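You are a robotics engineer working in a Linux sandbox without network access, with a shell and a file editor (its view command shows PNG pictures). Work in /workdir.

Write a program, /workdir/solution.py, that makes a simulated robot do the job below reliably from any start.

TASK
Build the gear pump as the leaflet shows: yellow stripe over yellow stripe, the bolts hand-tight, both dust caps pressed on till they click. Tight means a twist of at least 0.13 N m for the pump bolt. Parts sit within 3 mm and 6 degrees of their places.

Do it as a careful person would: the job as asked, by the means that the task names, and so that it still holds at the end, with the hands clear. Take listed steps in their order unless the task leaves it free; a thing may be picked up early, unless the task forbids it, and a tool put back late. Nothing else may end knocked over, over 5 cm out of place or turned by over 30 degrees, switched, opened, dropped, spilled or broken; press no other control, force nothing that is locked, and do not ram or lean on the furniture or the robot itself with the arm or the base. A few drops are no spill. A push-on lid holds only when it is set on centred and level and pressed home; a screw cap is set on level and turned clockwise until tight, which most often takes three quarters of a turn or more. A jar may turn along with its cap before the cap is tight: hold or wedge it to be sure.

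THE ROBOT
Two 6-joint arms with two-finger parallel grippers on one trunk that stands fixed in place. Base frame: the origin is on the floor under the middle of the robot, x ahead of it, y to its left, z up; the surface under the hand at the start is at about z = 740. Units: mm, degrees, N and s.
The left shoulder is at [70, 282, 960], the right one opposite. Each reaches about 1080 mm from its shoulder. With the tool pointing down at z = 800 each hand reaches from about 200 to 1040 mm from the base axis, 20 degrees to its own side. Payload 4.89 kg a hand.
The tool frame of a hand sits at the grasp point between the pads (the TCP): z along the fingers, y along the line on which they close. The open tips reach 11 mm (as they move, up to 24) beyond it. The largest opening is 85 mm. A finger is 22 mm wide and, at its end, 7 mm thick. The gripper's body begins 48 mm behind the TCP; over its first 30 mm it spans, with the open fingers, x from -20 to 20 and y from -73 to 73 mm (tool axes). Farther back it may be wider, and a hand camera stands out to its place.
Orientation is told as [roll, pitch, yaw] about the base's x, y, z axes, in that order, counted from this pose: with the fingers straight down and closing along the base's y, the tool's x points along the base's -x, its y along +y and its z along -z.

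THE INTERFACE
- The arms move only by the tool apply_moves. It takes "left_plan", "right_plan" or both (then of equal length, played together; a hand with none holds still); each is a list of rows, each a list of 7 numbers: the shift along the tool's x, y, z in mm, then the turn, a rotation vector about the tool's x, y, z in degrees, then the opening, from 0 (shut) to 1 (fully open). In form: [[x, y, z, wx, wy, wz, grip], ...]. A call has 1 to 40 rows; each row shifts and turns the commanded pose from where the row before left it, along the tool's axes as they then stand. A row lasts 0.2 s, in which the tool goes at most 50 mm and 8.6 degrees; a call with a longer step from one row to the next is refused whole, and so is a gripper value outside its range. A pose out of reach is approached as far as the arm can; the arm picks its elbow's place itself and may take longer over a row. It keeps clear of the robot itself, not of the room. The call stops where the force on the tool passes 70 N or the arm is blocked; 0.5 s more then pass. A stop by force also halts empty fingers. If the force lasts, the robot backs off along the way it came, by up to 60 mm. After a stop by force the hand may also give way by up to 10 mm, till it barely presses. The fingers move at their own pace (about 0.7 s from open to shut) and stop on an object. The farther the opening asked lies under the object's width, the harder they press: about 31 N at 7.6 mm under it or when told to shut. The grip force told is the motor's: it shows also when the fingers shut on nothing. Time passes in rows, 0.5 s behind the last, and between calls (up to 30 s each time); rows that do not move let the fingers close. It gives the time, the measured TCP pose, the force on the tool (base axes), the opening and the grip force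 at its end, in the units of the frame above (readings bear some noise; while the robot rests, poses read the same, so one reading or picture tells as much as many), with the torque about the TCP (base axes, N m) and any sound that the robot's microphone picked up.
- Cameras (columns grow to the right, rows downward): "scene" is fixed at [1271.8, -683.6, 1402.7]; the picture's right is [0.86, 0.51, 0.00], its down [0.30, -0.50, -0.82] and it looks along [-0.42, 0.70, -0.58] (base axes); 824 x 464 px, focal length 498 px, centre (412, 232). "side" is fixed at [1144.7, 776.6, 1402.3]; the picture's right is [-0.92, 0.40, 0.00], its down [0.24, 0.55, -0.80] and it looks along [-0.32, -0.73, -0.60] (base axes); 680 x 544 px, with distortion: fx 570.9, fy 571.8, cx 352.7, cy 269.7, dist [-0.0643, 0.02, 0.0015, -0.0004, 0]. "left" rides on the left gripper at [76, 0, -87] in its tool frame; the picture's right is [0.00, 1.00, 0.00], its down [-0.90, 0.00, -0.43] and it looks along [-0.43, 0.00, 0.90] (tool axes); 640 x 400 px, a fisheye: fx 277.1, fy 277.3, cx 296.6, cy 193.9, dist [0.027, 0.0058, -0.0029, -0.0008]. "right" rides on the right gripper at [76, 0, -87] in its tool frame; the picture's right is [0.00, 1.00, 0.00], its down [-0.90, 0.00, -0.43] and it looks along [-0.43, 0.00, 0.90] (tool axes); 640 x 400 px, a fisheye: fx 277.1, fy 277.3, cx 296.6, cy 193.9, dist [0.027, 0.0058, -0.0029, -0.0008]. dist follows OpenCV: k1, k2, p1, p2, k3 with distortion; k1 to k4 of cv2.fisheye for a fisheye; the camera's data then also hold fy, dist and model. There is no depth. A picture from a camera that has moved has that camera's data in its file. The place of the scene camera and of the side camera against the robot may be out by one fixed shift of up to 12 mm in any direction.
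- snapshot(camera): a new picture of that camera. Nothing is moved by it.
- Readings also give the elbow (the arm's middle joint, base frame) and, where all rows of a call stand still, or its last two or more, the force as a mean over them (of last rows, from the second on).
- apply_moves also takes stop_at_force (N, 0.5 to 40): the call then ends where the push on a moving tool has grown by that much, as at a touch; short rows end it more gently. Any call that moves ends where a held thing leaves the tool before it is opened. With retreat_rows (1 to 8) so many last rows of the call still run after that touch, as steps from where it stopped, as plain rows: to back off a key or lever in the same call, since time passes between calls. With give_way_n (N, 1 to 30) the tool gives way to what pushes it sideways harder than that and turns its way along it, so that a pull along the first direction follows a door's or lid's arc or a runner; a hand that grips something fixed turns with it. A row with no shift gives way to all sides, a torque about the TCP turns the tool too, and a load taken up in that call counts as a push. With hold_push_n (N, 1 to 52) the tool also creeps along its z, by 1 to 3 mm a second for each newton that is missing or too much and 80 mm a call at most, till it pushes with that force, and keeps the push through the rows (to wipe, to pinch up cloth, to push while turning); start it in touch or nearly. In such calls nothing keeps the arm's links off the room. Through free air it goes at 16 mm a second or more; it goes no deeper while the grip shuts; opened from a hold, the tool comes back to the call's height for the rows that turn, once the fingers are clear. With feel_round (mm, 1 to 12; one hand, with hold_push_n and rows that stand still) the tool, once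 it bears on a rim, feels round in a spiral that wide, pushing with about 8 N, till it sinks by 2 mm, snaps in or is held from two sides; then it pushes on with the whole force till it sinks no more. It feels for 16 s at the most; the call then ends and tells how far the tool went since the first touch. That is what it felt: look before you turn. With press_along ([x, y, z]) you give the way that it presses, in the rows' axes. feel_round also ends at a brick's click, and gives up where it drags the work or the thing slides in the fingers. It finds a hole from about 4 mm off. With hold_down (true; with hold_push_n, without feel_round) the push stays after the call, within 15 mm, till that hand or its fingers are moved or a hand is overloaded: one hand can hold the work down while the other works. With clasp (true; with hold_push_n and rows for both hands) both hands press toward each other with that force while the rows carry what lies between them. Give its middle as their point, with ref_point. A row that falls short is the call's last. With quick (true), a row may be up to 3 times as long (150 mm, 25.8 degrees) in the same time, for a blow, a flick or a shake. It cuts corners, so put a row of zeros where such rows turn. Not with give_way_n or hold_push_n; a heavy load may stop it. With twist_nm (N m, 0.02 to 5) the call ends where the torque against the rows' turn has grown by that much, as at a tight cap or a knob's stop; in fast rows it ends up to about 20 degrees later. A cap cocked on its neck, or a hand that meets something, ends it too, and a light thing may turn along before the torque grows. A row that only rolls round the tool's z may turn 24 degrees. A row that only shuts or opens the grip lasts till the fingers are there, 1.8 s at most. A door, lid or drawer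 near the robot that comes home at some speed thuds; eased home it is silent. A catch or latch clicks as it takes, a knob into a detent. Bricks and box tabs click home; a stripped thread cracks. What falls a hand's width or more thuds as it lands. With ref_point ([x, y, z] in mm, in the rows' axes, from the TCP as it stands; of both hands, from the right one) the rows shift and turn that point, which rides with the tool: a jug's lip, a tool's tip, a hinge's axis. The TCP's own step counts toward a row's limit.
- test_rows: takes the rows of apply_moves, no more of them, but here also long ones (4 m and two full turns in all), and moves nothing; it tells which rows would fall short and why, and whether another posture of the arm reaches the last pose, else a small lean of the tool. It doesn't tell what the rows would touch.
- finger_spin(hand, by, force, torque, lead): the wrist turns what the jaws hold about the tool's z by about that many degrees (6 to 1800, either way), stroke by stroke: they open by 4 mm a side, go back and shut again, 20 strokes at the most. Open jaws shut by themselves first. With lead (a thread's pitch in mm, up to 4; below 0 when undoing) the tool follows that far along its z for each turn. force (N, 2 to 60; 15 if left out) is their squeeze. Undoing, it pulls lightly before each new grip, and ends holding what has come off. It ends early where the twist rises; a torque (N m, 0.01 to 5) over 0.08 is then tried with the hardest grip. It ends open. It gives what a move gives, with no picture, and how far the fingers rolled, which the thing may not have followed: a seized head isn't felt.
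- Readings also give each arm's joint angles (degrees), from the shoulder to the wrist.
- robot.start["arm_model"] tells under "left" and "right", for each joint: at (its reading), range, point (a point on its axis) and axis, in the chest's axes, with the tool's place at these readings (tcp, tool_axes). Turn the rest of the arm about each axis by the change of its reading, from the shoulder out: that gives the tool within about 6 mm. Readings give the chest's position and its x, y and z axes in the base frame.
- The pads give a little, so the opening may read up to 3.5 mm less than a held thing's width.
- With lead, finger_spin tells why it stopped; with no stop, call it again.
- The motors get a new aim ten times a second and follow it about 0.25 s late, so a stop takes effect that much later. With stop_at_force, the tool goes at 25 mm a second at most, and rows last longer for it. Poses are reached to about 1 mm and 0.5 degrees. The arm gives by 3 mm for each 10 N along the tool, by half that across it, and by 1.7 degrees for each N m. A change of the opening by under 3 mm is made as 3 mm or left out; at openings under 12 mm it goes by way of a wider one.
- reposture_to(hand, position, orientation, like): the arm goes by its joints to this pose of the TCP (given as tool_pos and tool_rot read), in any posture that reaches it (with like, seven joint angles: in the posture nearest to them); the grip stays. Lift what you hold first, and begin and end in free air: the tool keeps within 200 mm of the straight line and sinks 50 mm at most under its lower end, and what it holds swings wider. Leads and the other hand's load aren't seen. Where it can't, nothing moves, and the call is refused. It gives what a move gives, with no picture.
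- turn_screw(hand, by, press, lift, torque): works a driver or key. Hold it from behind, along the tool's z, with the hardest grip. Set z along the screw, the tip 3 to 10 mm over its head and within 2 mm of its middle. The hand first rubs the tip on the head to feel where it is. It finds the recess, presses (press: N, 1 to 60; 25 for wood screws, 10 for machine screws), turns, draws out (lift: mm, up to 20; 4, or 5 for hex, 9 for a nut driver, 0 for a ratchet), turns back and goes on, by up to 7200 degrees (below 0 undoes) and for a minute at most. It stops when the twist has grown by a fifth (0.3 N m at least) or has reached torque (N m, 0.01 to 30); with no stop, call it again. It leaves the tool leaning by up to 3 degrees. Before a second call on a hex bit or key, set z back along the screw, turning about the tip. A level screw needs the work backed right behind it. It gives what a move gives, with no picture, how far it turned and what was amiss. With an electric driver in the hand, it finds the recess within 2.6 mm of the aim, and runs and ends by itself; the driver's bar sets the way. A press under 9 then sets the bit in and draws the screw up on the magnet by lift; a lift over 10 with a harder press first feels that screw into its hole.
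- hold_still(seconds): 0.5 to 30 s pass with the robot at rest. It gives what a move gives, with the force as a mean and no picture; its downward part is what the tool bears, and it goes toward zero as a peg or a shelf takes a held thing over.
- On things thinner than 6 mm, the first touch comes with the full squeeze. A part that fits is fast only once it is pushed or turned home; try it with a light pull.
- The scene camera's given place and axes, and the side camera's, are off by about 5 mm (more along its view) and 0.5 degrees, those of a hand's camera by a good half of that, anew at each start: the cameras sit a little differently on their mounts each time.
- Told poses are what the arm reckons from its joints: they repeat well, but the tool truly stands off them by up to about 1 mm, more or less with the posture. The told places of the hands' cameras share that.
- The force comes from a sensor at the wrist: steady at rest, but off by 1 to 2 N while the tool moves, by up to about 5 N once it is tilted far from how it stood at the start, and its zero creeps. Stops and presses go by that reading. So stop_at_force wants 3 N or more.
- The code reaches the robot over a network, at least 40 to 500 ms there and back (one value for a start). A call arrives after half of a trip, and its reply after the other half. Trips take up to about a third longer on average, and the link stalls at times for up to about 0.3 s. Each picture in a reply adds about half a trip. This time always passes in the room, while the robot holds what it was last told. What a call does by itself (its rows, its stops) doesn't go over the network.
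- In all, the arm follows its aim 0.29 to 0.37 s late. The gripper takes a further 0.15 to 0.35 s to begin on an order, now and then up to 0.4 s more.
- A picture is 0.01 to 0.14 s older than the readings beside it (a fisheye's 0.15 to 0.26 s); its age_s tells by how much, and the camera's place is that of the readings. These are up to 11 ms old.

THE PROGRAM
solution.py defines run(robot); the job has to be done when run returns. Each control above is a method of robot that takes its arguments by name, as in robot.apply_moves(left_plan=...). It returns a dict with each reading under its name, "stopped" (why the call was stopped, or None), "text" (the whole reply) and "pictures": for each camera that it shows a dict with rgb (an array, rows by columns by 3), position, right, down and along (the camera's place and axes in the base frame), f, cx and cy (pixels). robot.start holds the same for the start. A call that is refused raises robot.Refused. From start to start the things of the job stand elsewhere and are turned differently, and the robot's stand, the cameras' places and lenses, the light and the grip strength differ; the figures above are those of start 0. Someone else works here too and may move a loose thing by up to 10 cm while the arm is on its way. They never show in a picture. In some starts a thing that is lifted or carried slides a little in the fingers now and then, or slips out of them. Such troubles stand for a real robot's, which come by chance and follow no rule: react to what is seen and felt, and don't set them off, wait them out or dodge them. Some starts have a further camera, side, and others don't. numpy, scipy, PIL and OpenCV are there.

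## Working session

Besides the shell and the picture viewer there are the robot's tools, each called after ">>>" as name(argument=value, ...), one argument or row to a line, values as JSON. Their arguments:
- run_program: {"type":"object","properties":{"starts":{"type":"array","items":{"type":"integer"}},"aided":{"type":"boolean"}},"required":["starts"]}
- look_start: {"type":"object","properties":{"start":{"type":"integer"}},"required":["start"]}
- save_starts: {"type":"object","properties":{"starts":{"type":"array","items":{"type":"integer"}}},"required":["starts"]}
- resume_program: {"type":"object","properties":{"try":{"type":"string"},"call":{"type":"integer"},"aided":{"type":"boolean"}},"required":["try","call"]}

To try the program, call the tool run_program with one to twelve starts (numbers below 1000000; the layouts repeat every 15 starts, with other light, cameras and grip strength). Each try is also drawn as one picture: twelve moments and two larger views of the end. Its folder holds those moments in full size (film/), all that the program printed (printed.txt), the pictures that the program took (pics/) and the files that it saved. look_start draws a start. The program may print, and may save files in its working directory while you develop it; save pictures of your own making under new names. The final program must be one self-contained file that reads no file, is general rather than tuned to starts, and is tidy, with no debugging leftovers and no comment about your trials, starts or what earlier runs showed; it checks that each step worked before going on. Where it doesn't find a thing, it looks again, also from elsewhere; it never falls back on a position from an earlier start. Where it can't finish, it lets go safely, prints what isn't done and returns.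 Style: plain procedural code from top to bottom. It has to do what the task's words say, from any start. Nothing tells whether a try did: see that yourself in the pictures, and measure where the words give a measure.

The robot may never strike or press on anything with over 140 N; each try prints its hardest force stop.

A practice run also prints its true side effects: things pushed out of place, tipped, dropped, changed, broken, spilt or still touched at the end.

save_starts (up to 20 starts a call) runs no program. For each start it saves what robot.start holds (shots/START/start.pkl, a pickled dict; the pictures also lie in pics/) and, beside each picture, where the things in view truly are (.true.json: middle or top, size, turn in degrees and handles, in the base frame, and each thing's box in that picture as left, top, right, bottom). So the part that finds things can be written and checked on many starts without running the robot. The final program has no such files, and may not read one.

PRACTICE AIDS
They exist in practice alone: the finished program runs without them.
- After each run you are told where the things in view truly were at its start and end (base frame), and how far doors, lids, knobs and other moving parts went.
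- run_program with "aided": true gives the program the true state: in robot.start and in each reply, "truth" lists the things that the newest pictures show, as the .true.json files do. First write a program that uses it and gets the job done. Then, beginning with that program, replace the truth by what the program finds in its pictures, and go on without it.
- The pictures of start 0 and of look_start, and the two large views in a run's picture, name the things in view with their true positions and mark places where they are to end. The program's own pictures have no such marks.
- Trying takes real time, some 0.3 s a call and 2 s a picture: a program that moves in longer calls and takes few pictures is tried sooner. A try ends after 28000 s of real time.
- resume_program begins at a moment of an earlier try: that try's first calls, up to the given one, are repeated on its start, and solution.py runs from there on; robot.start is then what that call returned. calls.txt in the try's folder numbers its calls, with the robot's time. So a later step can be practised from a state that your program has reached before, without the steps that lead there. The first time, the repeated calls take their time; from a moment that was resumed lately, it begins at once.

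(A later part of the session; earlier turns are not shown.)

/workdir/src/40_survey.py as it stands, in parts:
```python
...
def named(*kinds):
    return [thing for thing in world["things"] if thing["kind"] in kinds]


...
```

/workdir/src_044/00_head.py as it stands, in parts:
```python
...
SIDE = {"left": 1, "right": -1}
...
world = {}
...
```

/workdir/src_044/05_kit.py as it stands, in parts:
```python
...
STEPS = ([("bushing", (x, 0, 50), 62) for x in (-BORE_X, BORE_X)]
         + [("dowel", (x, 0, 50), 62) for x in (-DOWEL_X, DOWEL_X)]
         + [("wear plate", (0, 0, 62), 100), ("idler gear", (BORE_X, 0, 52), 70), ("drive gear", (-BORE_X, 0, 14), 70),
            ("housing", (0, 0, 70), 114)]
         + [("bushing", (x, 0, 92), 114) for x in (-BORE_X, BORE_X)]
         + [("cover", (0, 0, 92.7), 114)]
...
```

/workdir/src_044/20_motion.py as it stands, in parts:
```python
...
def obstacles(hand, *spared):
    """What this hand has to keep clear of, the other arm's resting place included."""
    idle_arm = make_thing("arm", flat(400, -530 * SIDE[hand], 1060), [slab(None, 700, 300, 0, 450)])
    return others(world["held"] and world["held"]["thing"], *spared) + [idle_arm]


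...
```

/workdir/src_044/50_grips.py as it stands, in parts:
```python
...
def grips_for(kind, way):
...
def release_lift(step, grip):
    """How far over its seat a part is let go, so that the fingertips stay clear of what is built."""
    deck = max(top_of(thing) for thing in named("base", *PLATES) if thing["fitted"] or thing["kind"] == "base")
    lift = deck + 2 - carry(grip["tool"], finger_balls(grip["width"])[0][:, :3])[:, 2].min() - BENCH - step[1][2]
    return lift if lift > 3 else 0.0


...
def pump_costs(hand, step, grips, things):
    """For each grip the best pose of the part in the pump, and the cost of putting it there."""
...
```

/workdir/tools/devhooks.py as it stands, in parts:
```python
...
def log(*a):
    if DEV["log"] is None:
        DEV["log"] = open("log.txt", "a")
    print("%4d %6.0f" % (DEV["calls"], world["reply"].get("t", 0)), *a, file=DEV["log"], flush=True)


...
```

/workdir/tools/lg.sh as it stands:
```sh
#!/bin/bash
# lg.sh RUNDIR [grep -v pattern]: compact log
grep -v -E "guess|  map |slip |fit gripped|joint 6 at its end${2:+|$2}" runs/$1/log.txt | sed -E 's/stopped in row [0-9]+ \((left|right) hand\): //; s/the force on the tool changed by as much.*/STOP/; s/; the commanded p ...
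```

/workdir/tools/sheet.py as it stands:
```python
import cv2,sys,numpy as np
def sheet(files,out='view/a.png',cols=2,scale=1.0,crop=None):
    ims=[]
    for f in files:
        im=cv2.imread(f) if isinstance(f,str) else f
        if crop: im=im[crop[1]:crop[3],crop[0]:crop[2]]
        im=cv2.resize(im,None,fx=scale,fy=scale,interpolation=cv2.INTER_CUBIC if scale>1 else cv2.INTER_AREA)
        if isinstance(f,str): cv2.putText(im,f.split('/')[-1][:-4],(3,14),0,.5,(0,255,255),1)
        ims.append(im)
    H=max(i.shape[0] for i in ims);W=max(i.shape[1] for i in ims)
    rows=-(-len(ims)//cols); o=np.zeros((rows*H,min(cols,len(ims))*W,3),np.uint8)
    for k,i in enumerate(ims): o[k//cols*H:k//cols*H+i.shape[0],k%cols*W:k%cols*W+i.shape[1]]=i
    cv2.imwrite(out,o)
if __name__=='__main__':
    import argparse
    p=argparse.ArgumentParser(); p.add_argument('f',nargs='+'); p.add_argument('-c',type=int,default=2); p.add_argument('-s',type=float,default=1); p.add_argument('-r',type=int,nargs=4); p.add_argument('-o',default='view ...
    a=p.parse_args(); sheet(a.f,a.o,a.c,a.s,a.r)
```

```bash
cd /workdir && cat > tools/t70.py <<'E'
exec(open('/workdir/tools/dev.py').read())
def load(path):
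    d=pickle.load(open(path,'rb'))
    world.update(d[0] if isinstance(d,tuple) else d['state'])
load('runs/046_start142/w00.pkl')
step=STEPS[0]; grips=grips_for('bushing','upright')
for hand in SIDE:
    print(hand, world['pump'][hand][:3,3], pump_costs(hand,step,grips,obstacles(hand))[1].round(1))
    print([ (release_lift(step,g)).__round__(1) for g in grips][:16])
load('runs/046_start140/w10.pkl')
print(world['pump']['left'][:3,3], world['pump']['right'][:3,3], named('base')[0]['pose'][:3,3])
E
python tools/t70.py; grep calibrated runs/046_start1*/log.txt | cut -c1-160 | sed -E 's/ +/ /g'
```

```text
left [860.19 -99.82 741.21] [inf inf inf inf inf inf inf inf inf inf inf inf inf inf inf inf inf inf inf inf inf inf inf inf inf inf inf inf inf inf inf inf inf inf inf]
[np.float64(7.2), np.float64(7.2), np.float64(7.2), np.float64(7.2), np.float64(7.2), np.float64(7.2), np.float64(7.2), np.float64(7.2), np.float64(7.2), np.float64(7.2), np.float64(7.2), np.float64(7.2), np.float64(7.2), np.float64(7.2), np.float64(7.2), np.float64(7.2)]
right [860.03 -99.82 738.87] [inf inf inf inf inf inf inf inf inf inf inf inf inf inf inf inf inf inf inf inf inf inf inf inf inf inf inf inf inf inf inf inf inf inf inf]
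[np.float64(7.2), np.float64(7.2), np.float64(7.2), np.float64(7.2), np.float64(7.2), np.float64(7.2), np.float64(7.2), np.float64(7.2), np.float64(7.2), np.float64(7.2), np.float64(7.2), np.float64(7.2), np.float64(7.2), np.float64(7.2), np.float64(7.2), np.float64(7.2)]
[839.75  99.35 739.7 ] [841.22  99.72 739.27] [839.75  99.35 739.7 ]
runs/046_start131/log.txt: 73 127 calibrated right [ 1.49 -2.61 1.42] [-0.2 0.21 -0.15] [859.59 0.22 739.81] 89.96399614518417 0.978319783197832
runs/046_start131/log.txt: 98 174 calibrated left [-0.98 1.98 3.81] [-0.11 -0.32 0.35] [860.1 -0.01 739.96] 89.9464187054201 0.979144385026738
runs/046_start132/log.txt: 73 128 calibrated right [-1.65 -1.79 -1.39] [-0.18 0.06 0.18] [860.54 0.01 740.21] 89.99360435960297 0.9755968169761273
runs/046_start132/log.txt: 98 174 calibrated left [ 1.81 -0.3 -2.14] [-0.08 -0.11 -0.24] [859.71 0.54 740.6 ] 90.12294663387799 0.9683476394849786
runs/046_start133/log.txt: 73 118 calibrated right [-0.76 -3.9 3.95] [-0.21 -0.17 0.57] [840.01 100.08 739.9 ] 90.04551168877047 0.9667042889390519
runs/046_start133/log.txt: 98 165 calibrated left [2.85 1.56 5.23] [-0.17 0.23 -0.14] [840.42 99.95 739.82] 89.94967893777701 0.9492332099418297
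runs/046_start134/log.txt: 73 132 calibrated right [ 2.28 -0.76 -3.59] [-0.38 0.23 0.05] [859.51 -0.27 739.49] 90.00648988870903 0.9697933227344993
runs/046_start134/log.txt: 98 180 calibrated left [-3.23 -0.5 -3.44] [ 0.16 -0.12 0.24] [860.33 -0.16 739.99] 89.9380462285278 0.9753879079721777
runs/046_start135/log.txt: 73 141 calibrated right [ 0.4 -0.37 3.15] [-0.4 0.19 0.1 ] [860.79 -0.06 740.01] 89.82909020332558 0.9788961038961039
runs/046_start135/log.txt: 98 192 calibrated left [ 0.97 -0.06 1.61] [-0.04 -0.14 0.11] [860.3 0.05 739.73] 90.0089044861512 0.9790772532188842
runs/046_start136/log.txt: 73 121 calibrated right [-1.3 -2.26 -4.59] [-0.22 0.18 0.1 ] [860.38 -0.41 739.7 ] 89.88848265425884 0.9767441860465116
runs/046_start136/log.txt: 98 165 calibrated left [ 1.4 -0.61 4.27] [-0.12 0.15 0.03] [860.28 -0.64 740.03] 89.98906712885909 0.9758583690987125
runs/046_start137/log.txt: 73 122 calibrated right [-2.65 0.08 0.1 ] [-0.29 0.14 0.07] [ 840.68 -100. 739.67] 89.96571519497665 0.9613142554319025
runs/046_start137/log.txt: 100 166 calibrated left [ 0.67 2.47 -3.2 ] [-0.2 0.2 -0.01] [839.96 -99.8 739.48] 90.02873431001288 0.9737687366167024
runs/046_start138/log.txt: 73 127 calibrated right [ 0.46 -3.31 -1.75] [-0.05 0.17 -0.06] [859.96 100.19 740.08] 89.74743464515343 0.9663956639566396
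runs/046_start138/log.txt: 98 175 calibrated left [ 0.38 0.24 -1.05] [-0.29 0.12 -0.01] [860.29 100.66 739.76] 89.8426446782905 0.9856459330143541
runs/046_start139/log.txt: 73 113 calibrated right [-1.66 -3.59 0.66] [-0.26 0.45 0.08] [839.43 -0.42 739.28] 90.01728179625084 0.9789584429247764
runs/046_start139/log.txt: 98 154 calibrated left [-1.47 -0.26 -1.2 ] [-0.25 0.02 0.02] [840.23 -0.24 739.78] 90.16276031726045 0.9787685774946921
runs/046_start140/log.txt: 73 149 calibrated right [ 0.23 -0.82 1.29] [-0.41 0.17 -0.03] [841.22 99.72 739.27] 89.86331303506603 0.9724473257698542
runs/046_start140/log.txt: 99 208 calibrated left [-3.09 1.11 2.07] [-0.11 -0.46 0.48] [839.75 99.35 739.7 ] 89.86854017086098 0.9655355249204666
runs/046_start141/log.txt: 73 146 calibrated right [-3.38 -0.4 -1.41] [-0.12 -0.07 -0.1 ] [860.04 0.36 740.09] 89.93445046582282 0.9742903053026245
runs/046_start141/log.txt: 98 198 calibrated left [-1.95 -0.88 1.12] [-0.31 -0.01 0.01] [859.82 -0.21 739.52] 90.0189096039276 0.9647058823529412
runs/046_start142/log.txt: 73 129 calibrated right [ 0.26 -0.81 -0.05] [-0.14 -0.15 0.15] [860.03 -99.82 738.87] 89.89488493426364 0.9731359649122807
runs/046_start142/log.txt: 98 173 calibrated left [-0.82 1.57 -3.16] [-0.4 0.09 -0.07] [860.19 -99.82 741.21] 89.92941907344265 0.9717784877529286
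```

```bash
cd /workdir && cat > tools/t71.py <<'E'
import re,glob,numpy as np
np.set_printoptions(precision=2,suppress=True,linewidth=160)
rows=[]
for f in sorted(glob.glob('runs/0[34]*/log.txt')):
    cal={};ov={'left':[],'right':[]};kind=None
    for l in open(f):
        m=re.search(r'calibrated (\w+) \[(.*?)\] \[(.*?)\] \[(.*?)\]',l)
        if m: cal[m[1]]=np.array(m[4].split(),float)
        m=re.search(r'STEP (\d+) (\w+)',l)
        if m: kind=m[2]
        m=re.search(r'touch (\w+) over (\S+)',l)
        if m and kind in('bushing','dowel','idler','drive','wear','housing') and abs(float(m[2]))<2.5: ov[m[1]].append(float(m[2]))
    for h in cal:
        if len(ov[h])>=2: rows.append((cal[h][2]-740,np.mean(ov[h]),len(ov[h])))
r=np.array(rows); print(len(r),'sd dz',r[:,0].std(),'mean',r[:,0].mean(),'sd over',r[:,1].std(),'mean',r[:,1].mean(),'slope',np.polyfit(r[:,0],r[:,1],1), 'sd of sum',(r[:,0]+r[:,1]).std(), 'max',abs(r[:,0]).max())
E
python tools/t71.py; sed -n 110,170p src/10_geometry.py; grep -n "def fit_edges" -A32 src/30_camera.py
```

```text
102 sd dz 0.42753668865501654 mean -0.14745098039215762 sd over 0.23636603316492524 mean -0.02809601618425148 slope [-0.11 -0.04] sd of sum 0.4474895972984212 max 1.2699999999999818
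def piece_distance(piece, points):
    over = abs(points - piece["middle"]) - piece["half"]
    x, y, z = over[..., 0] + piece["corner"], over[..., 1] + piece["corner"], over[..., 2]
    side = np.hypot(np.maximum(x, 0), np.maximum(y, 0)) + np.minimum(np.maximum(x, y), 0) - piece["corner"]
    return np.hypot(np.maximum(side, 0), np.maximum(z, 0)) + np.minimum(np.maximum(side, z), 0)


def distance_to(things, points, far=90.0):
    """Each point's distance to the nearest of these things, below 0 inside."""
    nearest = np.full(points.shape[:-1], far)
    for thing in things:
        corners = carry(thing["pose"], thing["corners"])
        near = np.ones(nearest.shape, bool)
        for axis, (low, high) in enumerate(zip(corners.min(0) - far, corners.max(0) + far)):
            near &= (points[..., axis] > low) & (points[..., axis] < high)
        if near.any():
            local = carry(inverse(thing["pose"]), points[near])
            nearest[near] = np.min([nearest[near]] + [piece_distance(piece, local) for piece in thing["pieces"]], 0)
    return nearest


def rim_of(piece, spacing):
    """Points round a piece at the height of its middle, with the way outward at each."""
    corner, (x, y) = piece["corner"], piece["half"][:2] - piece["corner"]
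    points, outward = [], []
    for quarter, centre in enumerate(np.array([(x, y, 0), (-x, y, 0), (-x, -y, 0), (x, -y, 0)])):
        count = int(np.ceil(2.5 * corner / spacing))
        ways = ring(1, 4 * count, 45 / count)[quarter * count:(quarter + 1) * count]
        side, reach = ring(1, 4)[quarter], (y, x)[quarter % 2]
        steps = int(np.ceil(2 * reach / spacing))
        back = (np.arange(steps)[:, None] + 0.5) * 2 * reach / max(steps, 1) * np.cross(side, UP)
        points += [centre + corner * side + back, centre + corner * ways]
        outward += [np.tile(side, (len(back), 1)), ways]
    return piece["middle"] + np.vstack(points), np.vstack(outward)


def skin_of(kind):
    """Points on a part's sides and underside, in its own frame."""
    points = []
    for piece in PIECES[kind]:
        rim, half = rim_of(piece, 14)[0], piece["half"][2] * UP
        points += [rim + share * half for share in np.linspace(-1, 1, 2 + int(half[2] / 8))]
        points += [piece["middle"] + share * (rim - piece["middle"]) - half for share in (0.2, 0.6) if piece["half"][0] > 12]
    return np.vstack(points)


def resting(kind, way):
    """How a thing rests on a level surface at z = 0. The way of a leaning plate is given as its turn from upright."""
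    if way == "upright":
        return np.eye(4)
    if way == "lying" and kind == "bolt":
        return frame((-38, 0, 4.6), (0, 85.2, 0))
    if way == "lying":
        return frame((-height_of(kind) / 2, 0, max(piece["half"][0] for piece in PIECES[kind])), (0, 90, 0))
    pose = frame(turn={"upside down": (180, 0, 0), "on edge": (90, 0, 0), "on end": (0, 90, 0)}.get(way, way))
    return shifted(pose, -np.r_[carry(pose, PIECES[kind][0]["middle"])[:2], carry(pose, skin_of(kind))[:, 2].min()])


def way_of(pose):
    """The way of resting that is nearest to a plate's pose."""
    return ("on end", "on edge", "upright" if pose[2, 2] > 0 else "upside down")[np.argmax(abs(pose[2, :3]) * (1, 1, 1.3))]
127:def fit_edges(thing, scene, spread, spans, screens=()):
128-    """Fits the numbers that scene(numbers) turns into pairs of a view and the thing's pose.
129-
130-    Gives the numbers and the share of the visible outline that lies on an edge."""
131-    spread = np.array(spread, float)
132-    x = np.zeros(len(spread))
133-    for span in spans:
134-        pairs = scene(x * spread)
135-        outlines = [outline_of(thing, pose, eye_of(view), list(screens)) for view, pose in pairs]
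136-        used = [i for i, outline in enumerate(outlines) if len(outline[0])]
137-        if not used:
138-            return x * spread, 0.0
139-        edges = {i: find_edges(*pairs[i], outlines[i], span) for i in used}
140-        weight, seen = (np.concatenate([edges[i][column] for i in used]) for column in (2, 3))
141-
142-        def misses(numbers):
143-            moved = scene(numbers * spread)
144-            return np.concatenate([((project(moved[i][0], carry(moved[i][1], outlines[i][0])) - edges[i][0]) * edges[i][1]).sum(1)
145-                                   for i in used])
146-
147-        miss = misses(x)
148-        slopes = np.stack([(misses(x + 0.01 * step) - miss) / 0.01 for step in np.eye(len(x))], 1)
149-        change = np.zeros(len(x))
150-        for _ in range(8):
151-            trust = weight / (1 + ((miss + slopes @ change) / (0.3 * span)) ** 2)
152-            change = -np.linalg.solve(slopes.T @ (trust[:, None] * slopes) + 2 * np.eye(len(x)), slopes.T @ (trust * miss) + 2 * x)
153-        x = x + change
154-    on_edge = (weight > 0.3) & (abs(miss + slopes @ change) < 1.2)
155-    return x * spread, on_edge.sum() / max(seen.sum(), 0.3 * len(seen), 12)
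156-
157-
158-def fit_resting(thing, views, screens, spread=3.0, lift=0.01, spans=(5, 3, 2, 1.5)):
159-    """The pose of a thing at rest that suits these views best, and how well it does. Lift frees its height and lean."""
```

```bash
cd /workdir && W=175 tools/lg.sh 046_start135 | awk '/STEP 10/,/STEP 11/' | cut -c1-175 | head -64
```

```text
 378 880 STEP 10 cover cpu 84
 378 880 plan cover [940.42 341.74 761.] upright fit left tilt 20 cost 1.3 [860.3 0.05 832.43]
 381 887 close in 55.0 upright [939.8 341.43 761.] moved 0.7 0.2 true [940. 342. 761.]
 384 893 close in 22 upright [939.69 341.32 761.] moved 0.8 0.1 true [940. 342. 761.]
 386 899 gripped 58.1 [-1.7 -0.6 -0.1]
 392 912 in hand [0.01 0.01 0. -0.04 -0.01] 0.09 wide [2.59 -2.23 -0.14 -3.43 0.03] 0.18 width 58.1
 392 912 true in hand: world [0.13 26.97 -13.21] tool [-29.89 -0.19 2.98] tilt 0 SLID
 395 917 felt left 33.2 force [-0.3 0.6 -0.2] moment [-0.05 -0.05 0.] off [-0.1 -0.29] STOP
 396 921 circle [-0.3 -0.19 36.07] [0.7 0.6 0.]
 398 924 felt left 33.1 force [0.1 0.3 -0.5] moment [-0.02 -0.01 -0.03] off [-0.22 -0.19] STOP
 399 928 circle [-0.02 0.01 36.07] [0.1 -0.2 -0.1]
 401 930 felt left 33.1 force [-0.4 -0.2 0.2] moment [0.05 -0.06 0.] off [0.16 -0.16] STOP
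 402 934 circle [0.16 -0.16 36.07] [0.4 0.1 0.1]
 404 937 felt left 33.2 force [-0.3 0.1 0.] moment [0.01 -0.07 0.] off [0.1 -0.17] STOP
 405 941 circle [-0.3 0.23 36.07] [0.7 0.5 -0.7]
 407 944 felt left 33.2 force [0. -0.5 0.2] moment [0.1 -0.05 -0.01] off [-0.32 0.04] STOP
 408 948 circle [0.18 0.54 35.97] [1. 2.2 1.2]
 410 951 felt left 32.9 force [0. 0.8 -0.2] moment [0.04 -0.05 -0.01] off [0.01 0.58] STOP
 411 955 circle [-0.19 1.08 35.77] [1.2 2.5 0.2]
 414 957 in hand [0.01 -0. 0. -0.03 0.03] 0.10 wide [-1.56 0.57 -0.21 -1.79 -0.08] 0.13 width 58.1
 414 957 true in hand: world [-0.58 26.64 -14.3] tool [-29.94 0.43 4.22] tilt 4 SLID
 417 963 felt left 33.6 force [0.4 1.6 0.] moment [0.06 0. -0.05] off [-0. -0.49] STOP
 418 967 circle [0.4 -0.59 36.87] [-0.4 2.1 0.3]
 420 970 felt left 33.5 force [0.1 0.5 -0.8] moment [0.03 -0.06 -0.03] off [-0.74 -0.34] STOP
 421 974 circle [-0.34 -0.74 36.87] [0.3 1.3 1.2]
 423 977 felt left 33.1 force [-0.2 -0.5 -0.9] moment [0.08 -0.02 -0.04] off [0.01 0.24] STOP
 424 981 circle [0.01 -0.76 36.57] [0. 1.6 -0.1]
 426 984 felt left 33.0 force [-0.4 -0.4 -0.9] moment [0.09 -0.01 -0.03] off [-0.19 0.38] STOP
 427 987 circle [-0.09 0.18 35.97] [0.2 0.6 0.1]
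 429 990 felt left 32.8 force [-0.2 -0.6 -0.3] moment [0.12 -0.03 -0.03] off [-0.22 0.58] STOP
 430 994 circle [-0.22 0.18 35.87] [0. 1.1 0.1]
 432 997 felt left 32.8 force [-0.3 0.4 0.] moment [-0.04 -0.01 -0.04] off [-0.22 0.19] STOP
 433 1001 circle [-0.32 0.39 35.57] [0.3 -0.1 -0.4]
 436 1004 in hand [0.09 0.04 0.02 -0.11 0.05] 0.13 wide [0.38 -0.22 0.02 -1.74 0.03] 0.14 width 58.1
 436 1004 true in hand: world [0.01 26.52 -14.29] tool [-29.82 -0.07 4.31] tilt 5 SLID
 439 1009 felt left 32.7 force [-0.1 -0.4 -0.5] moment [0.07 -0.01 -0.04] off [0.1 0.41] STOP
 440 1013 circle [-0.4 0.41 35.67] [0.5 0.5 0.8]
 442 1016 felt left 32.7 force [-0.2 0.2 0.] moment [0.1 -0.03 -0.02] off [-0.29 0.23] STOP
 443 1019 circle [-0.59 0.23 35.67] [0.8 1. 0.5]
 445 1022 felt left 32.6 force [-0.7 -0.2 0.5] moment [0.01 -0.09 0.] off [-0.42 0.16] STOP
 446 1026 circle [-0.12 0.36 35.57] [1. 0.7 0.4]
 448 1029 felt left 32.6 force [0.3 0. 0.5] moment [0.11 0.04 -0.05] off [-0.09 0.34] STOP
 449 1033 circle [0.11 0.34 35.67] [-0.5 1.7 0.9]
 451 1036 felt left 32.7 force [-0.6 0.3 0.2] moment [0.05 -0.02 -0.01] off [-0. 0.26] STOP
 452 1040 circle [0.3 0.36 35.57] [0.3 1.1 -0.5]
 454 1043 felt left 32.6 force [0.1 0.2 -0.6] moment [0. 0.03 -0.02] off [-0.05 0.28] STOP
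 455 1046 circle [-0.15 0.68 35.47] [1. 0.9 0.]
 456 1048 TROUBLE the cover does not go in @ place_part>move_part>fit
 458 1049 !! apply_moves stopped: the held thing left the tool3.0, 139.5, 860.8]
 458 1053 TROUBLE the arm was stopped on its way @ recover>set_down>travel
 478 1102 found cover upright 740.0 [869.15 118.35 765.86] axis [-0.01 0.09 1.] merit 0.47 share 0.83 False true [869. 118. 766.] tilt 5
 478 1102 plan cover [869.15 118.35 765.86] upright fit left tilt 25 cost 1.3 [860.3 0.05 832.43]
 481 1124 close in 55.0 upright [868.9 118.37 765.86] moved 0.3 0.1 true [869. 118. 766.] tilt 5
 484 1130 close in 22 upright [868.89 118.36 765.86] moved 0.3 0.1 true [869. 118. 766.] tilt 5
 486 1135 gripped 58.1 [-0.5 -0.6 -0.7]
 492 1145 in hand [0.37 -0.05 0.02 -0.12 0.16] 0.82 wide [0.51 -0.25 0.04 -0.73 0.13] 0.81 width 58.1
 492 1145 true in hand: world [-0.3 0.35 0.32] tool [-0.22 0.3 -0.42] tilt 1 
 495 1156 felt left -0.2 force [0.2 0. 1.3] moment [0.05 -0.07 -0.01] off [0.2 -1.11] STOP
 499 1166 touch left over -0.1
 504 1173 cover [-0.57 0.26 -0.08] [-0.01 0.02 -0.14] share 0.80
 504 1173 cover stripe 0.52 0.08
 505 1175 STEP 11 bolt cpu 124
```

```bash
cd /workdir && W=175 tools/lg.sh 046_start141 "circle" | awk '/STEP 10/,/STEP 11/' | cut -c1-175 | head -74
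```

```text
 474 1135 STEP 10 cover cpu 145
 474 1135 plan cover [865.55 383.06 761.] upright fit left tilt 20 cost 1.4 [859.82 -0.21 832.22]
 478 1148 close in 55.0 upright [865.33 382.41 761.] moved 0.7 0.2 true [865. 383. 761.]
 481 1154 close in 22 upright [865.31 382.3 761.] moved 0.8 0.1 true [865. 383. 761.]
 483 1160 gripped 58.0 [2.3 1.8 -1.]
 489 1173 in hand [0.06 0.01 0.01 -0.04 -0.09] 0.12 wide [4.86 -0.61 1.07 -1.4 0.14] 0.20 width 58.0
 489 1173 true in hand: world [-0.19 25.44 -12.29] tool [-28.1 0.1 2.99] tilt 1 SLID
 492 1179 felt left 33.7 force [0.2 -0.2 -0.6] moment [-0.29 0.17 -0.08] off [-0.42 0.14] STOP
 495 1186 felt left 33.4 force [0.1 -0.8 -0.3] moment [-0.22 0.15 -0.08] off [-0.33 0.74] STOP
 498 1193 felt left 33.4 force [0.2 -0.2 -0.7] moment [-0.29 0.16 -0.08] off [-0.13 0.12] STOP
 501 1200 felt left 33.4 force [-0.1 -0.2 -0.9] moment [-0.28 0.1 -0.07] off [0.4 0.07] STOP
 504 1207 felt left 33.2 force [0.4 0.1 -0.8] moment [-0.3 0.19 -0.1] off [-0.48 0.19] STOP
 507 1214 felt left 33.1 force [0.5 0.1 -1.2] moment [-0.31 0.18 -0.09] off [-0.2 0.55] STOP
 511 1220 in hand [0.02 0. 0. -0.01 -0.03] 0.11 wide [4.63 -0.22 1.15 -1.07 0.18] 0.17 width 58.0
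 511 1220 true in hand: world [-0.01 24.98 -13.1] tool [-27.94 -0.04 3.82] tilt 3 SLID
 514 1226 felt left 33.2 force [0.4 0.7 0.8] moment [-0.27 0.21 -0.12] off [-0.02 0.54] STOP
 517 1233 felt left 33.1 force [-0.1 0. 0.1] moment [-0.22 0.15 -0.09] off [-0.43 0.52] STOP
 520 1240 felt left 33.1 force [-0.4 -0.6 0.7] moment [-0.25 0.13 -0.07] off [-0.47 0.57] STOP
 523 1247 felt left 33.1 force [-0.1 -0.2 0.2] moment [-0.22 0.17 -0.08] off [-0.08 0.69] STOP
 526 1254 felt left 33.0 force [-0.1 -0.3 0.4] moment [-0.16 0.16 -0.07] off [-0.02 0.84] STOP
 529 1261 felt left 33.0 force [-0.4 0. 0.4] moment [-0.25 0.13 -0.07] off [-0.22 0.37] STOP
 533 1267 in hand [-0.02 -0. -0. 0.01 0.05] 0.08 wide [4.84 -0.87 0.97 -2.44 0.17] 0.17 width 58.0
 533 1267 true in hand: world [0.23 24.41 -13.41] tool [-27.53 -0.25 4.21] tilt 3 SLID
 536 1273 felt left 33.0 force [-0.7 0.1 0.3] moment [-0.15 0.12 -0.08] off [0.08 0.34] STOP
 539 1280 felt left 32.8 force [-0.9 0.1 0.2] moment [-0.18 0.1 -0.05] off [-0.2 0.42] STOP
 542 1287 felt left 33.0 force [-0.3 -0.2 0.] moment [-0.21 0.17 -0.1] off [-0.37 0.42] STOP
 545 1294 felt left 33.0 force [-1.1 0.1 -0.3] moment [-0.19 0.13 -0.07] off [0.13 0.6] STOP
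 548 1301 felt left 32.8 force [-0.4 -0.2 0.] moment [-0.19 0.18 -0.09] off [0.03 0.44] STOP
 551 1308 felt left 32.8 force [-0.2 -0.3 -0.5] moment [-0.2 0.15 -0.08] off [-0.03 0.4] STOP
 553 1313 TROUBLE the cover does not go in @ place_part>move_part>fit
 558 1326 felt left 12.6 force [2.2 -0.5 -0.6] moment [-0.17 0.22 -0.01] off [0.29 0.4] STOP
 561 1333 felt left 12.5 force [2. 0.2 -0.2] moment [-0.19 0.17 -0.05] off [-0.04 0.03] STOP
 564 1340 felt left 12.4 force [2.5 0.4 -0.8] moment [-0.15 0.24 -0.13] off [-0.24 -0.27] STOP
 567 1347 felt left 12.4 force [2. 0.3 -0.4] moment [-0.26 0.22 -0.01] off [0.61 0.05] STOP
 570 1354 felt left 12.2 force [2.2 0.1 -0.6] moment [-0.22 0.23 -0.02] off [0.66 -0.03] STOP
 573 1361 felt left 11.5 force [0.1 0.5 0.6] moment [-0.26 0.05 -0.06] off [0.18 -0.48] STOP
 574 1365 TROUBLE the cover could not be set down @ recover>set_down
 579 1379 felt left 11.4 force [-0.1 0.7 2.1] moment [-0.34 0.13 -0.05] off [-0.21 0.] STOP
 582 1386 felt left 11.3 force [-1. 0.2 1.6] moment [-0.14 0.08 -0.01] off [0.04 -0.1] STOP
 585 1393 felt left 10.9 force [-0.8 0.2 2.4] moment [-0.3 0.14 -0.09] off [-0.47 -0.03] STOP
 588 1400 felt left 10.8 force [-0.3 0.5 1.2] moment [-0.18 0.08 -0.06] off [0.18 0.2] STOP
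 591 1407 felt left 10.8 force [-0.3 0.4 1.1] moment [-0.21 0.07 -0.06] off [-0.91 0.42] STOP
 594 1414 felt left 10.8 force [-0.3 0.3 1.7] moment [-0.26 0.19 -0.06] off [-0.14 -0.45] STOP
 595 1418 TROUBLE the cover could not be set down @ recover>set_down
 617 1459 found cover upright 740.0 [869.07 406.28 761.] axis [0. 0. 1.] merit 0.44 share 0.79 False true [869. 407. 761.]
 617 1459 plan cover [869.07 406.28 761.] upright fit left tilt 28 cost 1.2 [859.82 -0.21 832.22]
 620 1470 close in 55.0 upright [869.33 406.35 761.] moved 0.3 0.1 true [869. 407. 761.]
 623 1476 close in 22 upright [869.26 406.06 761.] moved 0.3 0.0 true [869. 407. 761.]
 625 1482 gripped 58.0 [0.4 2.3 -1.5]
 631 1496 in hand [0.51 -0.09 0.01 -0.11 0.02] 0.78 wide [0.92 -0.33 0.08 -0.55 0.01] 0.77 width 58.0
 631 1496 true in hand: world [0.55 0.62 0.28] tool [-0.41 -0.55 -0.53] tilt 0 
 634 1505 felt left 6.6 force [-0.1 0.2 2.] moment [-0.14 0.16 -0.12] off [-0.02 -0.1] STOP
 637 1512 felt left 6.5 force [-0.4 0.1 2.1] moment [-0.1 0.15 -0.13] off [-0.55 0.22] STOP
 640 1520 felt left 0.3 force [0.1 0.1 0.7] moment [-0.22 0.18 -0.13] off [-0.22 -0.43] STOP
 644 1531 touch left over -0.3
 649 1538 cover [-0.08 0.02 -0.14] [0.01 0.02 -0.6] share 0.89
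 649 1538 cover stripe 0.54 0.08
 650 1540 STEP 11 bolt cpu 161
```

```bash
cd /workdir && cat > tools/t72.py <<'E'
import re,glob,numpy as np
for f in sorted(glob.glob('runs/0[234]*/log.txt')):
    L=open(f).read().split('\n'); plan=''; first=True; ih=''
    for l in L:
        if ' plan ' in l: plan=l; first=True
        if '  in hand' in l: ih=l
        if 'true in hand' in l:
            if 'SLID' in l and first:
                m=re.search(r'plan (\w+( \w+)?) \[.*?\] (\S+( \w+)?) fit (\w+) tilt (\d+)',plan)
                t=re.search(r'tool \[(.*?)\] tilt (\d+)',l); s=re.findall(r'\] (\d\.\d\d)',ih); w=re.search(r'wide \[(.*?)\]',ih)
                print(f[5:17],l[:4],m and (m[1],m[3],m[6]),np.array(t[1].split(),float),t[2],s,w and np.array(w[1].split(),float).round(1))
            first=False
E
python tools/t72.py | cut -c1-150; cat runs/0[34]*/log.txt | grep -c "true in hand"
```

```text
027_start15/  248 None [ 3.46  0.79 -4.04] 9 ['0.63', '0.68'] [-2.6  0.4 -0.5  0.2  0.1]
027_start15/  371 None [ 6.04 -0.52 -5.86] 9 ['0.48', '0.48'] [ 0.9 -0.2  0.2 -0.2  0. ]
027_start19/  142 None [-1.82  0.17  1.06] 1 ['0.79', '0.81'] [-0.6 -0.2 -0.3  2.  -0. ]
027_start20/  501 None [ 1.11 -0.34 -1.57] 2 ['0.83', '0.85'] [-0.4  0.  -0.2  2.   0. ]
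027_start23/  252 None [-1.56 -0.02  4.64] 0 ['0.36', '0.83'] [1.9 0.3 0.6 0.3 0. ]
027_start24/  319 None [-1.22 -0.71  2.18] 1 ['0.74', '0.91'] [ 2.1 -0.2  0.5  0.1  0. ]
027_start26/  131 None [ 1.92 -0.69 -0.55] 0 ['0.64', '0.59'] [-0.2 -0.8  0.1  4.2  0.1]
027_start29/  385 None [ 2.19 -0.22 -0.39] 0 ['0.63', '0.85'] [ 1.5 -0.8  0.5 -4.1  0.1]
027_start29/  553 None [1.12 0.2  2.36] 0 ['0.73', '0.88'] [ 1.1  0.2  0.2 -0.9 -0. ]
030_start30/  498 None [-1.41 -1.02  1.24] 1 ['0.70', '0.78'] [-0.  -0.1  0.1 -1.2 -0.1]
030_start32/  477 None [1.97 0.67 1.09] 0 ['0.71', '0.84'] [ 1.1 -0.1  0.6  0.3  0.1]
030_start40/  207 None [-12.85  -0.46  -1.06] 38 ['0.21', '0.26'] [-3.5 -0.9 -1.7 -7.  -0.1]
030_start40/  291 None [-6.45 -0.12 -4.48] 15 ['0.15', '0.19'] [-1.  -0.4 -1.  -0.9 -0.1]
030_start40/  390 None [-12.79   0.48   3.6 ] 38 ['0.13', '0.19'] [ 1.5 -1.   0.  -2.7 -0.3]
030_start40/  474 None [13.32  0.03  4.37] 38 ['0.17', '0.24'] [-1.  -1.5  0.3  0.1  0. ]
030_start40/  558 None [-10.99  -0.53  -1.33] 37 ['0.20', '0.29'] [-0.1  1.   1.  -8.3  0.1]
030_start40/  642 None [-12.38  -0.58   4.23] 38 ['0.13', '0.22'] [ 2.5 -0.5  0.5 -3.7 -0.3]
030_start40/  726 None [ 6.36 -0.48 -0.5 ] 3 ['0.30', '0.95'] [ 0.2  5.2 -0.9  2.3  0. ]
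030_start41/  301 None [ 0.88 -0.04 -1.74] 11 ['0.64', '0.84'] [  3.1   0.1   0.8 -10.1  -0.1]
030_start43/  183 None [ 1.85 -0.11  0.77] 0 ['0.82', '0.95'] [ 0.6  0.5  0.4  3.2 -0. ]
030_start43/  622 None [-1.94  0.18 -0.51] 0 ['0.27', '0.70'] [-1.8 -0.5 -0.9 -0.2  0.1]
030_start44/  410 None [-3.1  -0.12  5.79] 1 ['0.24', '0.82'] [ 6.  -1.   1.2 -0.7 -0. ]
030_start44/  436 None [ 2.36 -0.43  2.28] 2 ['0.78', '0.77'] [ 0.9  0.6 -0.3  4.2 -0.1]
031_start48/  336 ('dowel', 'upright', '20') [3.98 0.19 0.51] 20 ['0.35', '0.58'] [0.3 0.6 0.3 2.7 0. ]
031_start49/  747 ('drive gear', 'lying', '38') [-4.5  -0.01  3.14] 15 ['0.59', '0.59'] [-0.3 -0.  -0.1  0.5 -0.1]
031_start49/  837 ('drive gear', 'lying', '60') [-4.71 -0.23 -2.95] 11 ['0.64', '0.69'] [-0.1 -0.1  0.  -1.6 -0. ]
031_start50/  441 ('dowel', 'lying', '24') [ 1.95  0.17 -2.87] 7 ['0.75', '0.86'] [ 1.   0.1  0.5 -0.9  0.1]
031_start52/  291 ('dowel', 'upright', '0') [ 1.18  0.65 -1.69] 0 ['0.93', '0.93'] [ 0.5 -0.5  0.1 -0.2 -0.1]
031_start57/  153 ('bushing', 'upright', '10') [ 1.89 -0.51 -0.13] 0 ['0.77', '0.79'] [ 0.8 -0.5  0.3  1.5 -0.1]
031_start57/  551 ('wear plate', 'upright', '20') [-2.41 -0.6   4.33] 4 ['0.47', '0.69'] [ 3.7 -0.6  0.8  2.3  0. ]
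031_start58/  180 ('bushing', 'upright', '0') [-2.34  0.69  1.9 ] 0 ['0.67', '0.65'] [ 1.  -0.7  0.3  1.2  0. ]
031_start58/  237 ('bushing', 'upright', '10') [-1.82 -0.94 -0.83] 0 ['0.67', '0.71'] [-0.3 -0.1 -0.1  0.7  0. ]
031_start58/  376 ('dowel', 'lying', '30') [-1.43  0.97  2.24] 179 ['0.77', '0.93'] [ 0.4 -0.   0.1  0.4 -0. ]
031_start59/  518 ('wear plate', 'upright', '20') [ 2.04  0.22 -0.01] 0 ['0.90', '0.90'] [-0.1  0.6  0.2 -0.6 -0.1]
033_start60/  853 ('cover', 'upright', '20') [-1.78 -0.8  -0.55] 0 ['0.69', '0.85'] [ 1.  -0.8 -0.  -0.7 -0.1]
033_start62/  172 ('bushing', 'upright', '10') [-2.5   0.41  0.95] 1 ['0.58', '0.61'] [-0.2 -2.   0.3  0.5 -0.1]
033_start62/  229 ('bushing', 'upright', '0') [-2.32 -0.47 -0.51] 0 ['0.63', '0.85'] [ 1.7 -1.6  0.4 -3.4 -0.2]
033_start62/  502 ('idler gear', 'lying', '38') [-1.18 -1.1   1.35] 1 ['0.47', '0.56'] [ 0.  -0.   0.   0.5 -0. ]
033_start64/  713 ('housing', 'upright', '20') [-2.76 -0.19  7.63] 2 ['0.39', '0.88'] [ 6.8 -0.4  1.6  0.6  0.1]
033_start64/  883 ('cover', 'upright', '20') [-3.2  -0.26 11.71] 0 ['0.23', '0.80'] [10.4 -0.1  2.7 -1.   0.2]
033_start67/  155 ('bushing', 'upright', '0') [ 1.15 -0.13 -1.8 ] 28 ['0.44', '0.57'] [0.6 0.7 0.1 1.8 0. ]
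033_start68/  316 ('dowel', 'lying', '45') [ 1.18  0.87 -1.34] 2 ['0.52', '0.79'] [-2.1  0.5 -1.2  2.2  0.3]
033_start68/  426 ('drive gear', 'upright', '20') [ 1.89 -0.29  0.49] 0 ['0.81', '0.82'] [ 0.6 -0.1  0.1  0.3  0. ]
033_start68/  483 ('housing', 'upright', '10') [ 0.44 -0.58  4.15] 1 ['0.56', '0.92'] [ 2.9 -0.3  0.7 -0.   0.2]
033_start69/  257 ('dowel', 'lying', '30') [-0.1   1.84  1.03] 2 ['0.25', '0.31'] [ 0.6  0.6 -0.8  0.7  0.1]
033_start73/  284 ('dowel', 'lying', '15') [1.7  0.97 0.84] 178 ['0.20', '0.50'] [ 1.3  0.4 -0.2 -1.2  0.1]
034_start75/  253 ('drive gear', 'upright', '28') [-6.47  0.68  9.16] 0 ['0.71', '0.76'] [ 0.  -0.2 -0.1  0.1 -0. ]
034_start76/  229 ('bushing', 'upright', '10') [1.92 1.4  0.17] 1 ['0.92', '0.89'] [ 0.4 -0.3  0.2  0.9  0.1]
034_start76/  501 ('bushing', 'upright', '20') [ 1.82 -0.17  0.67] 0 ['0.58', '0.93'] [-1.   1.7  0.3 -1.2 -0.1]
034_start77/  137 ('bushing', 'upright', '20') [-2.07 -1.31 -0.43] 1 ['0.88', '0.80'] [-1.2  0.7 -0.1  0.8  0. ]
034_start77/  160 ('bushing', 'upright', '28') [-1.75 -1.21 -0.93] 0 ['0.97', '0.95'] [-0.4  0.2  0.  -0.7 -0. ]
034_start77/  230 ('wear plate', 'upright', '36') [-2.14 -1.51 -1.36] 0 ['0.79', '0.84'] [-0.1  0.7  0.5 -2.  -0. ]
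034_start77/  259 ('idler gear', 'upright', '36') [-2.05 -1.72 -0.74] 1 ['0.57', '0.77'] [-0.6 -1.1 -1.   0.5  0. ]
034_start77/  285 ('drive gear', 'upright', '28') [-1.9  -1.21 -0.57] 0 ['0.82', '0.80'] [-1.   0.2 -0.2 -0.4  0. ]
034_start77/  363 ('bushing', 'upright', '28') [-2.61 -0.67 -1.26] 0 ['1.00', '1.00'] [-1.   0.3 -0.1 -0.8  0.1]
034_start77/  484 ('bolt', 'lying', '38') [1.32 2.37 1.12] 0 ['0.72', '0.72'] [ 1.  -0.4  0.8 -1.2  0.1]
034_start77/  530 ('bolt', 'lying', '15') [-2.15  0.14  0.88] 1 ['0.78', '0.84'] [ 0.3  0.4 -0.9 -3.3 -0.3]
034_start79/  374 ('bushing', 'upright', '0') [ 1.32 -0.06  7.3 ] 0 ['0.32', '0.21'] [ 0.8  0.8  0.2 -1.   0.1]
034_start82/  280 ('housing', 'upright', '36') [1.57 0.33 1.29] 0 ['0.88', '0.90'] [ 0.7  0.1  0.3 -0.2 -0. ]
034_start83/  308 ('idler gear', 'upright', '20') [-1.42  0.35  3.44] 1 ['0.50', '0.53'] [-2.4 -1.3 -1.1  0.5  0.1]
034_start83/  508 ('bolt', 'lying', '15') [-1.95  0.09  3.24] 1 ['0.60', '0.69'] [ 1.2 -0.   0.8  1.5 -0.1]
034_start84/  399 ('bolt', 'lying', '38') [ 1.99 -0.43 -0.67] 1 ['0.95', '0.95'] [-0.1  0.8 -0.9 -0.2 -0.2]
034_start84/  566 ('bolt', 'lying', '38') [2.12 0.21 0.37] 1 ['0.81', '0.87'] [-0.1 -0.  -0.   0.2  0. ]
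034_start88/  161 ('bushing', 'upright', '10') [-1.85 -1.04 -0.64] 0 ['0.75', '0.88'] [ 0.9 -0.6  0.1 -2.7  0. ]
034_start88/  345 ('bushing', 'upright', '10') [-1.35 -1.2  -0.74] 1 ['0.90', '1.00'] [ 0.2 -0.   0.  -1.5 -0. ]
035_start101  169 ('bushing', 'upright', '10') [ 1.59 -1.29 -0.49] 0 ['0.80', '0.76'] [ 0.4 -0.1  0.1  1.6  0.1]
035_start103  162 ('bushing', 'upright', '10') [-1.86 -0.28 -0.84] 0 ['0.66', '0.61'] [-0.5  0.4 -0.   1.   0. ]
035_start103  251 ('idler gear', 'upright', '20') [-3.4   0.04  3.35] 0 ['0.70', '0.67'] [ 0.4 -0.3  0.   0.5 -0. ]
035_start103  318 ('bushing', 'upright', '10') [-2.01  0.04 -0.66] 0 ['0.84', '0.94'] [ 0.   0.1  0.  -2.1  0.1]
035_start95/  178 ('bushing', 'upright', '28') [-2.17 -0.58  1.2 ] 0 ['0.55', '0.76'] [ 0.1 -2.1  1.2  0.6 -0. ]
035_start99/  420 ('housing', 'upright', '45') [-9.51  0.03  9.21] 0 ['0.13', '0.92'] [11.  -1.9  2.  -0.2  0.2]
044_start121  284 ('bushing', 'upright', '20') [ 1.2  -0.69  1.38] 0 ['0.73', '0.90'] [-2.8  1.9 -0.1  4.   0.1]
044_start121  307 ('dowel', 'upright', '20') [ 1.23 -1.36  1.08] 0 ['0.84', '0.86'] [ 0.5  0.1  0.2  0.3 -0. ]
044_start121  412 ('idler gear', 'upright', '20') [ 1.72 -0.76  0.4 ] 0 ['0.57', '0.64'] [-0.7 -0.2 -0.3 -0.1  0. ]
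044_start121  515 ('housing', 'upright', '22') [ 0.78 -0.67  3.66] 2 ['0.48', '0.85'] [ 2.3  0.6  0.8 -2.8 -0.1]
044_start122  179 ('bushing', 'upright', '0') [-2.43  0.35 -0.2 ] 0 ['0.68', '0.89'] [ 1.5 -2.   0.4 -3.6 -0. ]
044_start122  419 ('bushing', 'upright', '10') [-2.77  0.43  0.36] 0 ['0.54', '0.75'] [ 1.5 -1.1  0.6 -2.6 -0.2]
044_start123  545 ('drive gear', 'lying', '38') [-7.89  1.08  5.51] 12 ['0.44', '0.58'] [-1.6  0.2 -0.9  5.3 -0.1]
044_start123  656 ('drive gear', 'lying', '25') [ 0.52 -0.04  2.18] 3 ['0.81', '1.00'] [ 0.2 -0.1 -0.  -2.3  0.1]
044_start124  186 ('dowel', 'upright', '20') [1.74 0.94 0.09] 0 ['0.88', '0.88'] [ 0.4 -0.2  0.   0.4 -0. ]
044_start127  246 ('wear plate', 'upright', '17') [-1.89 -0.06  3.24] 3 ['0.69', '0.90'] [ 3.3 -0.7  0.6 -2.5  0.1]
044_start127  335 ('drive gear', 'lying', '38') [-1.16 -0.85  2.04] 2 ['0.42', '0.34'] [ 0.2 -0.1  0.2 -1.  -0.2]
044_start128  207 ('dowel', 'upright', '0') [1.82 0.35 0.51] 0 ['0.82', '0.81'] [ 0.3 -0.3  0.1 -0.4 -0. ]
044_start128  433 ('bushing', 'upright', '10') [ 2.66  0.7  -0.28] 1 ['0.65', '0.86'] [ 0.9 -0.1  0.2 -3.9  0. ]
044_start130  119 ('bushing', 'upright', '0') [-1.78 -0.62 -0.4 ] 0 ['0.57', '0.67'] [ 0.8 -0.7  0.2 -0.5 -0. ]
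044_start130  242 ('wear plate', 'upright', '10') [ 0.55 -0.87 -1.9 ] 1 ['0.88', '0.91'] [ 0.2  0.3  0.1 -1.3  0.1]
046_start132  378 ('cover', 'upright', '20') [-1.06 -0.37  5.27] 1 ['0.45', '0.86'] [ 4.2  0.   1.1 -0.7 -0.2]
046_start135  314 ('housing', 'upright', '36') [-3.38  0.16  5.45] 2 ['0.19', '0.84'] [ 6.5 -0.8  1.4  1.6  0.3]
046_start135  392 ('cover', 'upright', '20') [-29.89  -0.19   2.98] 0 ['0.09', '0.18'] [ 2.6 -2.2 -0.1 -3.4  0. ]
046_start141  331 ('drive gear', 'upright', '20') [-1.47 -0.01  3.29] 0 ['0.61', '0.64'] [ 1.5 -0.   0.4  0.7 -0. ]
046_start141  489 ('cover', 'upright', '20') [-28.1    0.1    2.99] 1 ['0.12', '0.20'] [ 4.9 -0.6  1.1 -1.4  0.1]
1040
```

```bash
cd /workdir && cat tools/rec.py; W=175 tools/lg.sh 046_start136 | awk '/STEP 7/,/STEP 8/' | cut -c1-175 | head -24;  W=175 tools/lg.sh 046_start142 | sed -n 6,12p
```

```text
"""recorded looks of a run"""
import sys; sys.path.insert(0,'/workdir/tools')
from dev import *
import re
def looks(run):
    S=sorted(glob.glob(f'/workdir/runs/{run}/s[0-9]*.pkl'))
    P=[f for f in sorted(glob.glob(f'/workdir/runs/{run}/pics/*_[lr]*.png'),key=lambda f:int(os.path.basename(f).split('_')[0])) if '/000_' not in f]
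    assert len(S)==len(P),(len(S),len(P))
    return [(int(s[-8:-4]),s,p) for s,p in zip(S,P)]
def get(item):
    n,s,p=item; d=pickle.load(open(s,'rb')); world.update(d['state'])
    c=json.load(open(p.replace('.png','.json'))); c['rgb']=cv2.imread(p)[:,:,::-1].copy()
    v=make_view(d['hand'],c,d['tool'],d['width']); v['raw']=c['rgb']; v['tool']=d['tool']; v['n']=n
    v['truth']=[dict(t,name=NAMES.get(t['name'],t['name'])) for t in d['truth']]
    return v
def after(run,n,count):
    L=[x for x in looks(run) if x[0]>n][:count]
    return [get(x) for x in L[::-1]][::-1]
def crop(v,point,half=55,px=260):
    c=project(v,np.array([point],float))[0]; h=half*v['focal'][0]/length(eye_of(v)-point); s=px/2/h
    M=np.array([[s,0,-(c[0]-h)*s],[0,s,-(c[1]-h)*s]])
    return cv2.warpAffine(np.ascontiguousarray(v['raw'][:,:,::-1]),M,(px,px),flags=cv2.INTER_CUBIC),M
 355 789 STEP 7 housing cpu 146
 355 789 plan housing [1087.43 159.81 751.] upright drag left tilt 49 cost 7.7 [-95.26 55. 0.]
 359 809 shove: moved 1.1 0.1 true [1087. 161. 751.]
 361 816 TROUBLE the fingertips missed the housing @ place_part>move_part>drag
 362 819 plan housing [1087.68 160.83 751.] upright drag left tilt 49 cost 7.6 [-95.26 55. 0.]
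 365 828 shove: moved 96.1 1.0 true [1082. 257. 751.]
 365 828 plan housing [1083.3 256.88 751.] upright fetch left tilt 36 cost 7.5 upright [920. 250. 740.]
 368 838 close in 55.0 upright [1082.4 256.08 751.] moved 1.2 0.5 true [1082. 257. 751.]
 371 842 close in 22 upright [1082.08 256.22 751.] moved 1.4 0.4 true [1082. 257. 751.]
 373 846 gripped 20.2 [-0.9 -1.3 0.5]
 379 858 felt left -0.3 force [-0.8 -0.8 2.9] moment [0.04 -0.19 0.05] off [-0.03 -0.17] STOP
 381 862 plan housing [920. 250. 751.] upright fit left tilt 20 cost 1.7 [860.28 -0.64 810.03]
 385 877 close in 55.0 upright [921.06 250.32 751.] moved 1.1 0.2 true [921. 251. 751.]
 388 882 close in 22 upright [921.33 250.54 751.] moved 1.4 0.3 true [921. 251. 751.]
 390 886 gripped 58.0 [1.1 0.1 -0.9]
 397 902 in hand [0.2 0.01 0.02 -0.02 -0.04] 0.75 wide [0.72 -0.2 0.12 -0.73 0.06] 0.79 width 58.0
 397 902 true in hand: world [-0.6 0.75 -0.29] tool [-0.81 0.6 0.02] tilt 0 
 400 911 felt left 21.9 force [-0.4 1. 0.8] moment [-0.07 -0.08 0.04] off [0.52 -0.86] STOP
 401 915 circle [0.32 -0.96 24.75] [-0.3 0.3 1.7]
 403 918 felt left 21.8 force [-0.5 0. 3.1] moment [-0.06 -0.17 0.04] off [0.07 -0.51] STOP
 404 921 circle [-0.23 -0.51 24.55] [0.1 -0.1 0.1]
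 406 928 felt left 0.3 force [0.5 -0.3 2.3] moment [-0.04 -0.04 -0.02] off [-0.14 -0.8] STOP
 410 937 touch left over 0.4
 411 940 STEP 8 bushing cpu 169
 105 202 STEP -1 bushing cpu 31
 105 202 STEP 0 bushing cpu 40
 105 202 plan bushing [691.1 -161.17 750.] upright fetch left tilt 20 cost 32.0 upright [620. 450. 740.]
 108 224 close in 55.0 upright [691.11 -160.86 750.] moved 0.3 0.0 true [691. -161. 750.]
 111 228 close in 22 upright [691.11 -160.86 750.] moved 0.3 0.0 true [752. -165. 750.]
 113 232 gripped 0.0 [-1. 1.4 -0.3]
 134 268 found bushing upright 740.0 [745.86 -126.03 750.] axis [-0. 0. 1.] merit 0.55 share 0.84 False true [746. -126. 750.]
```

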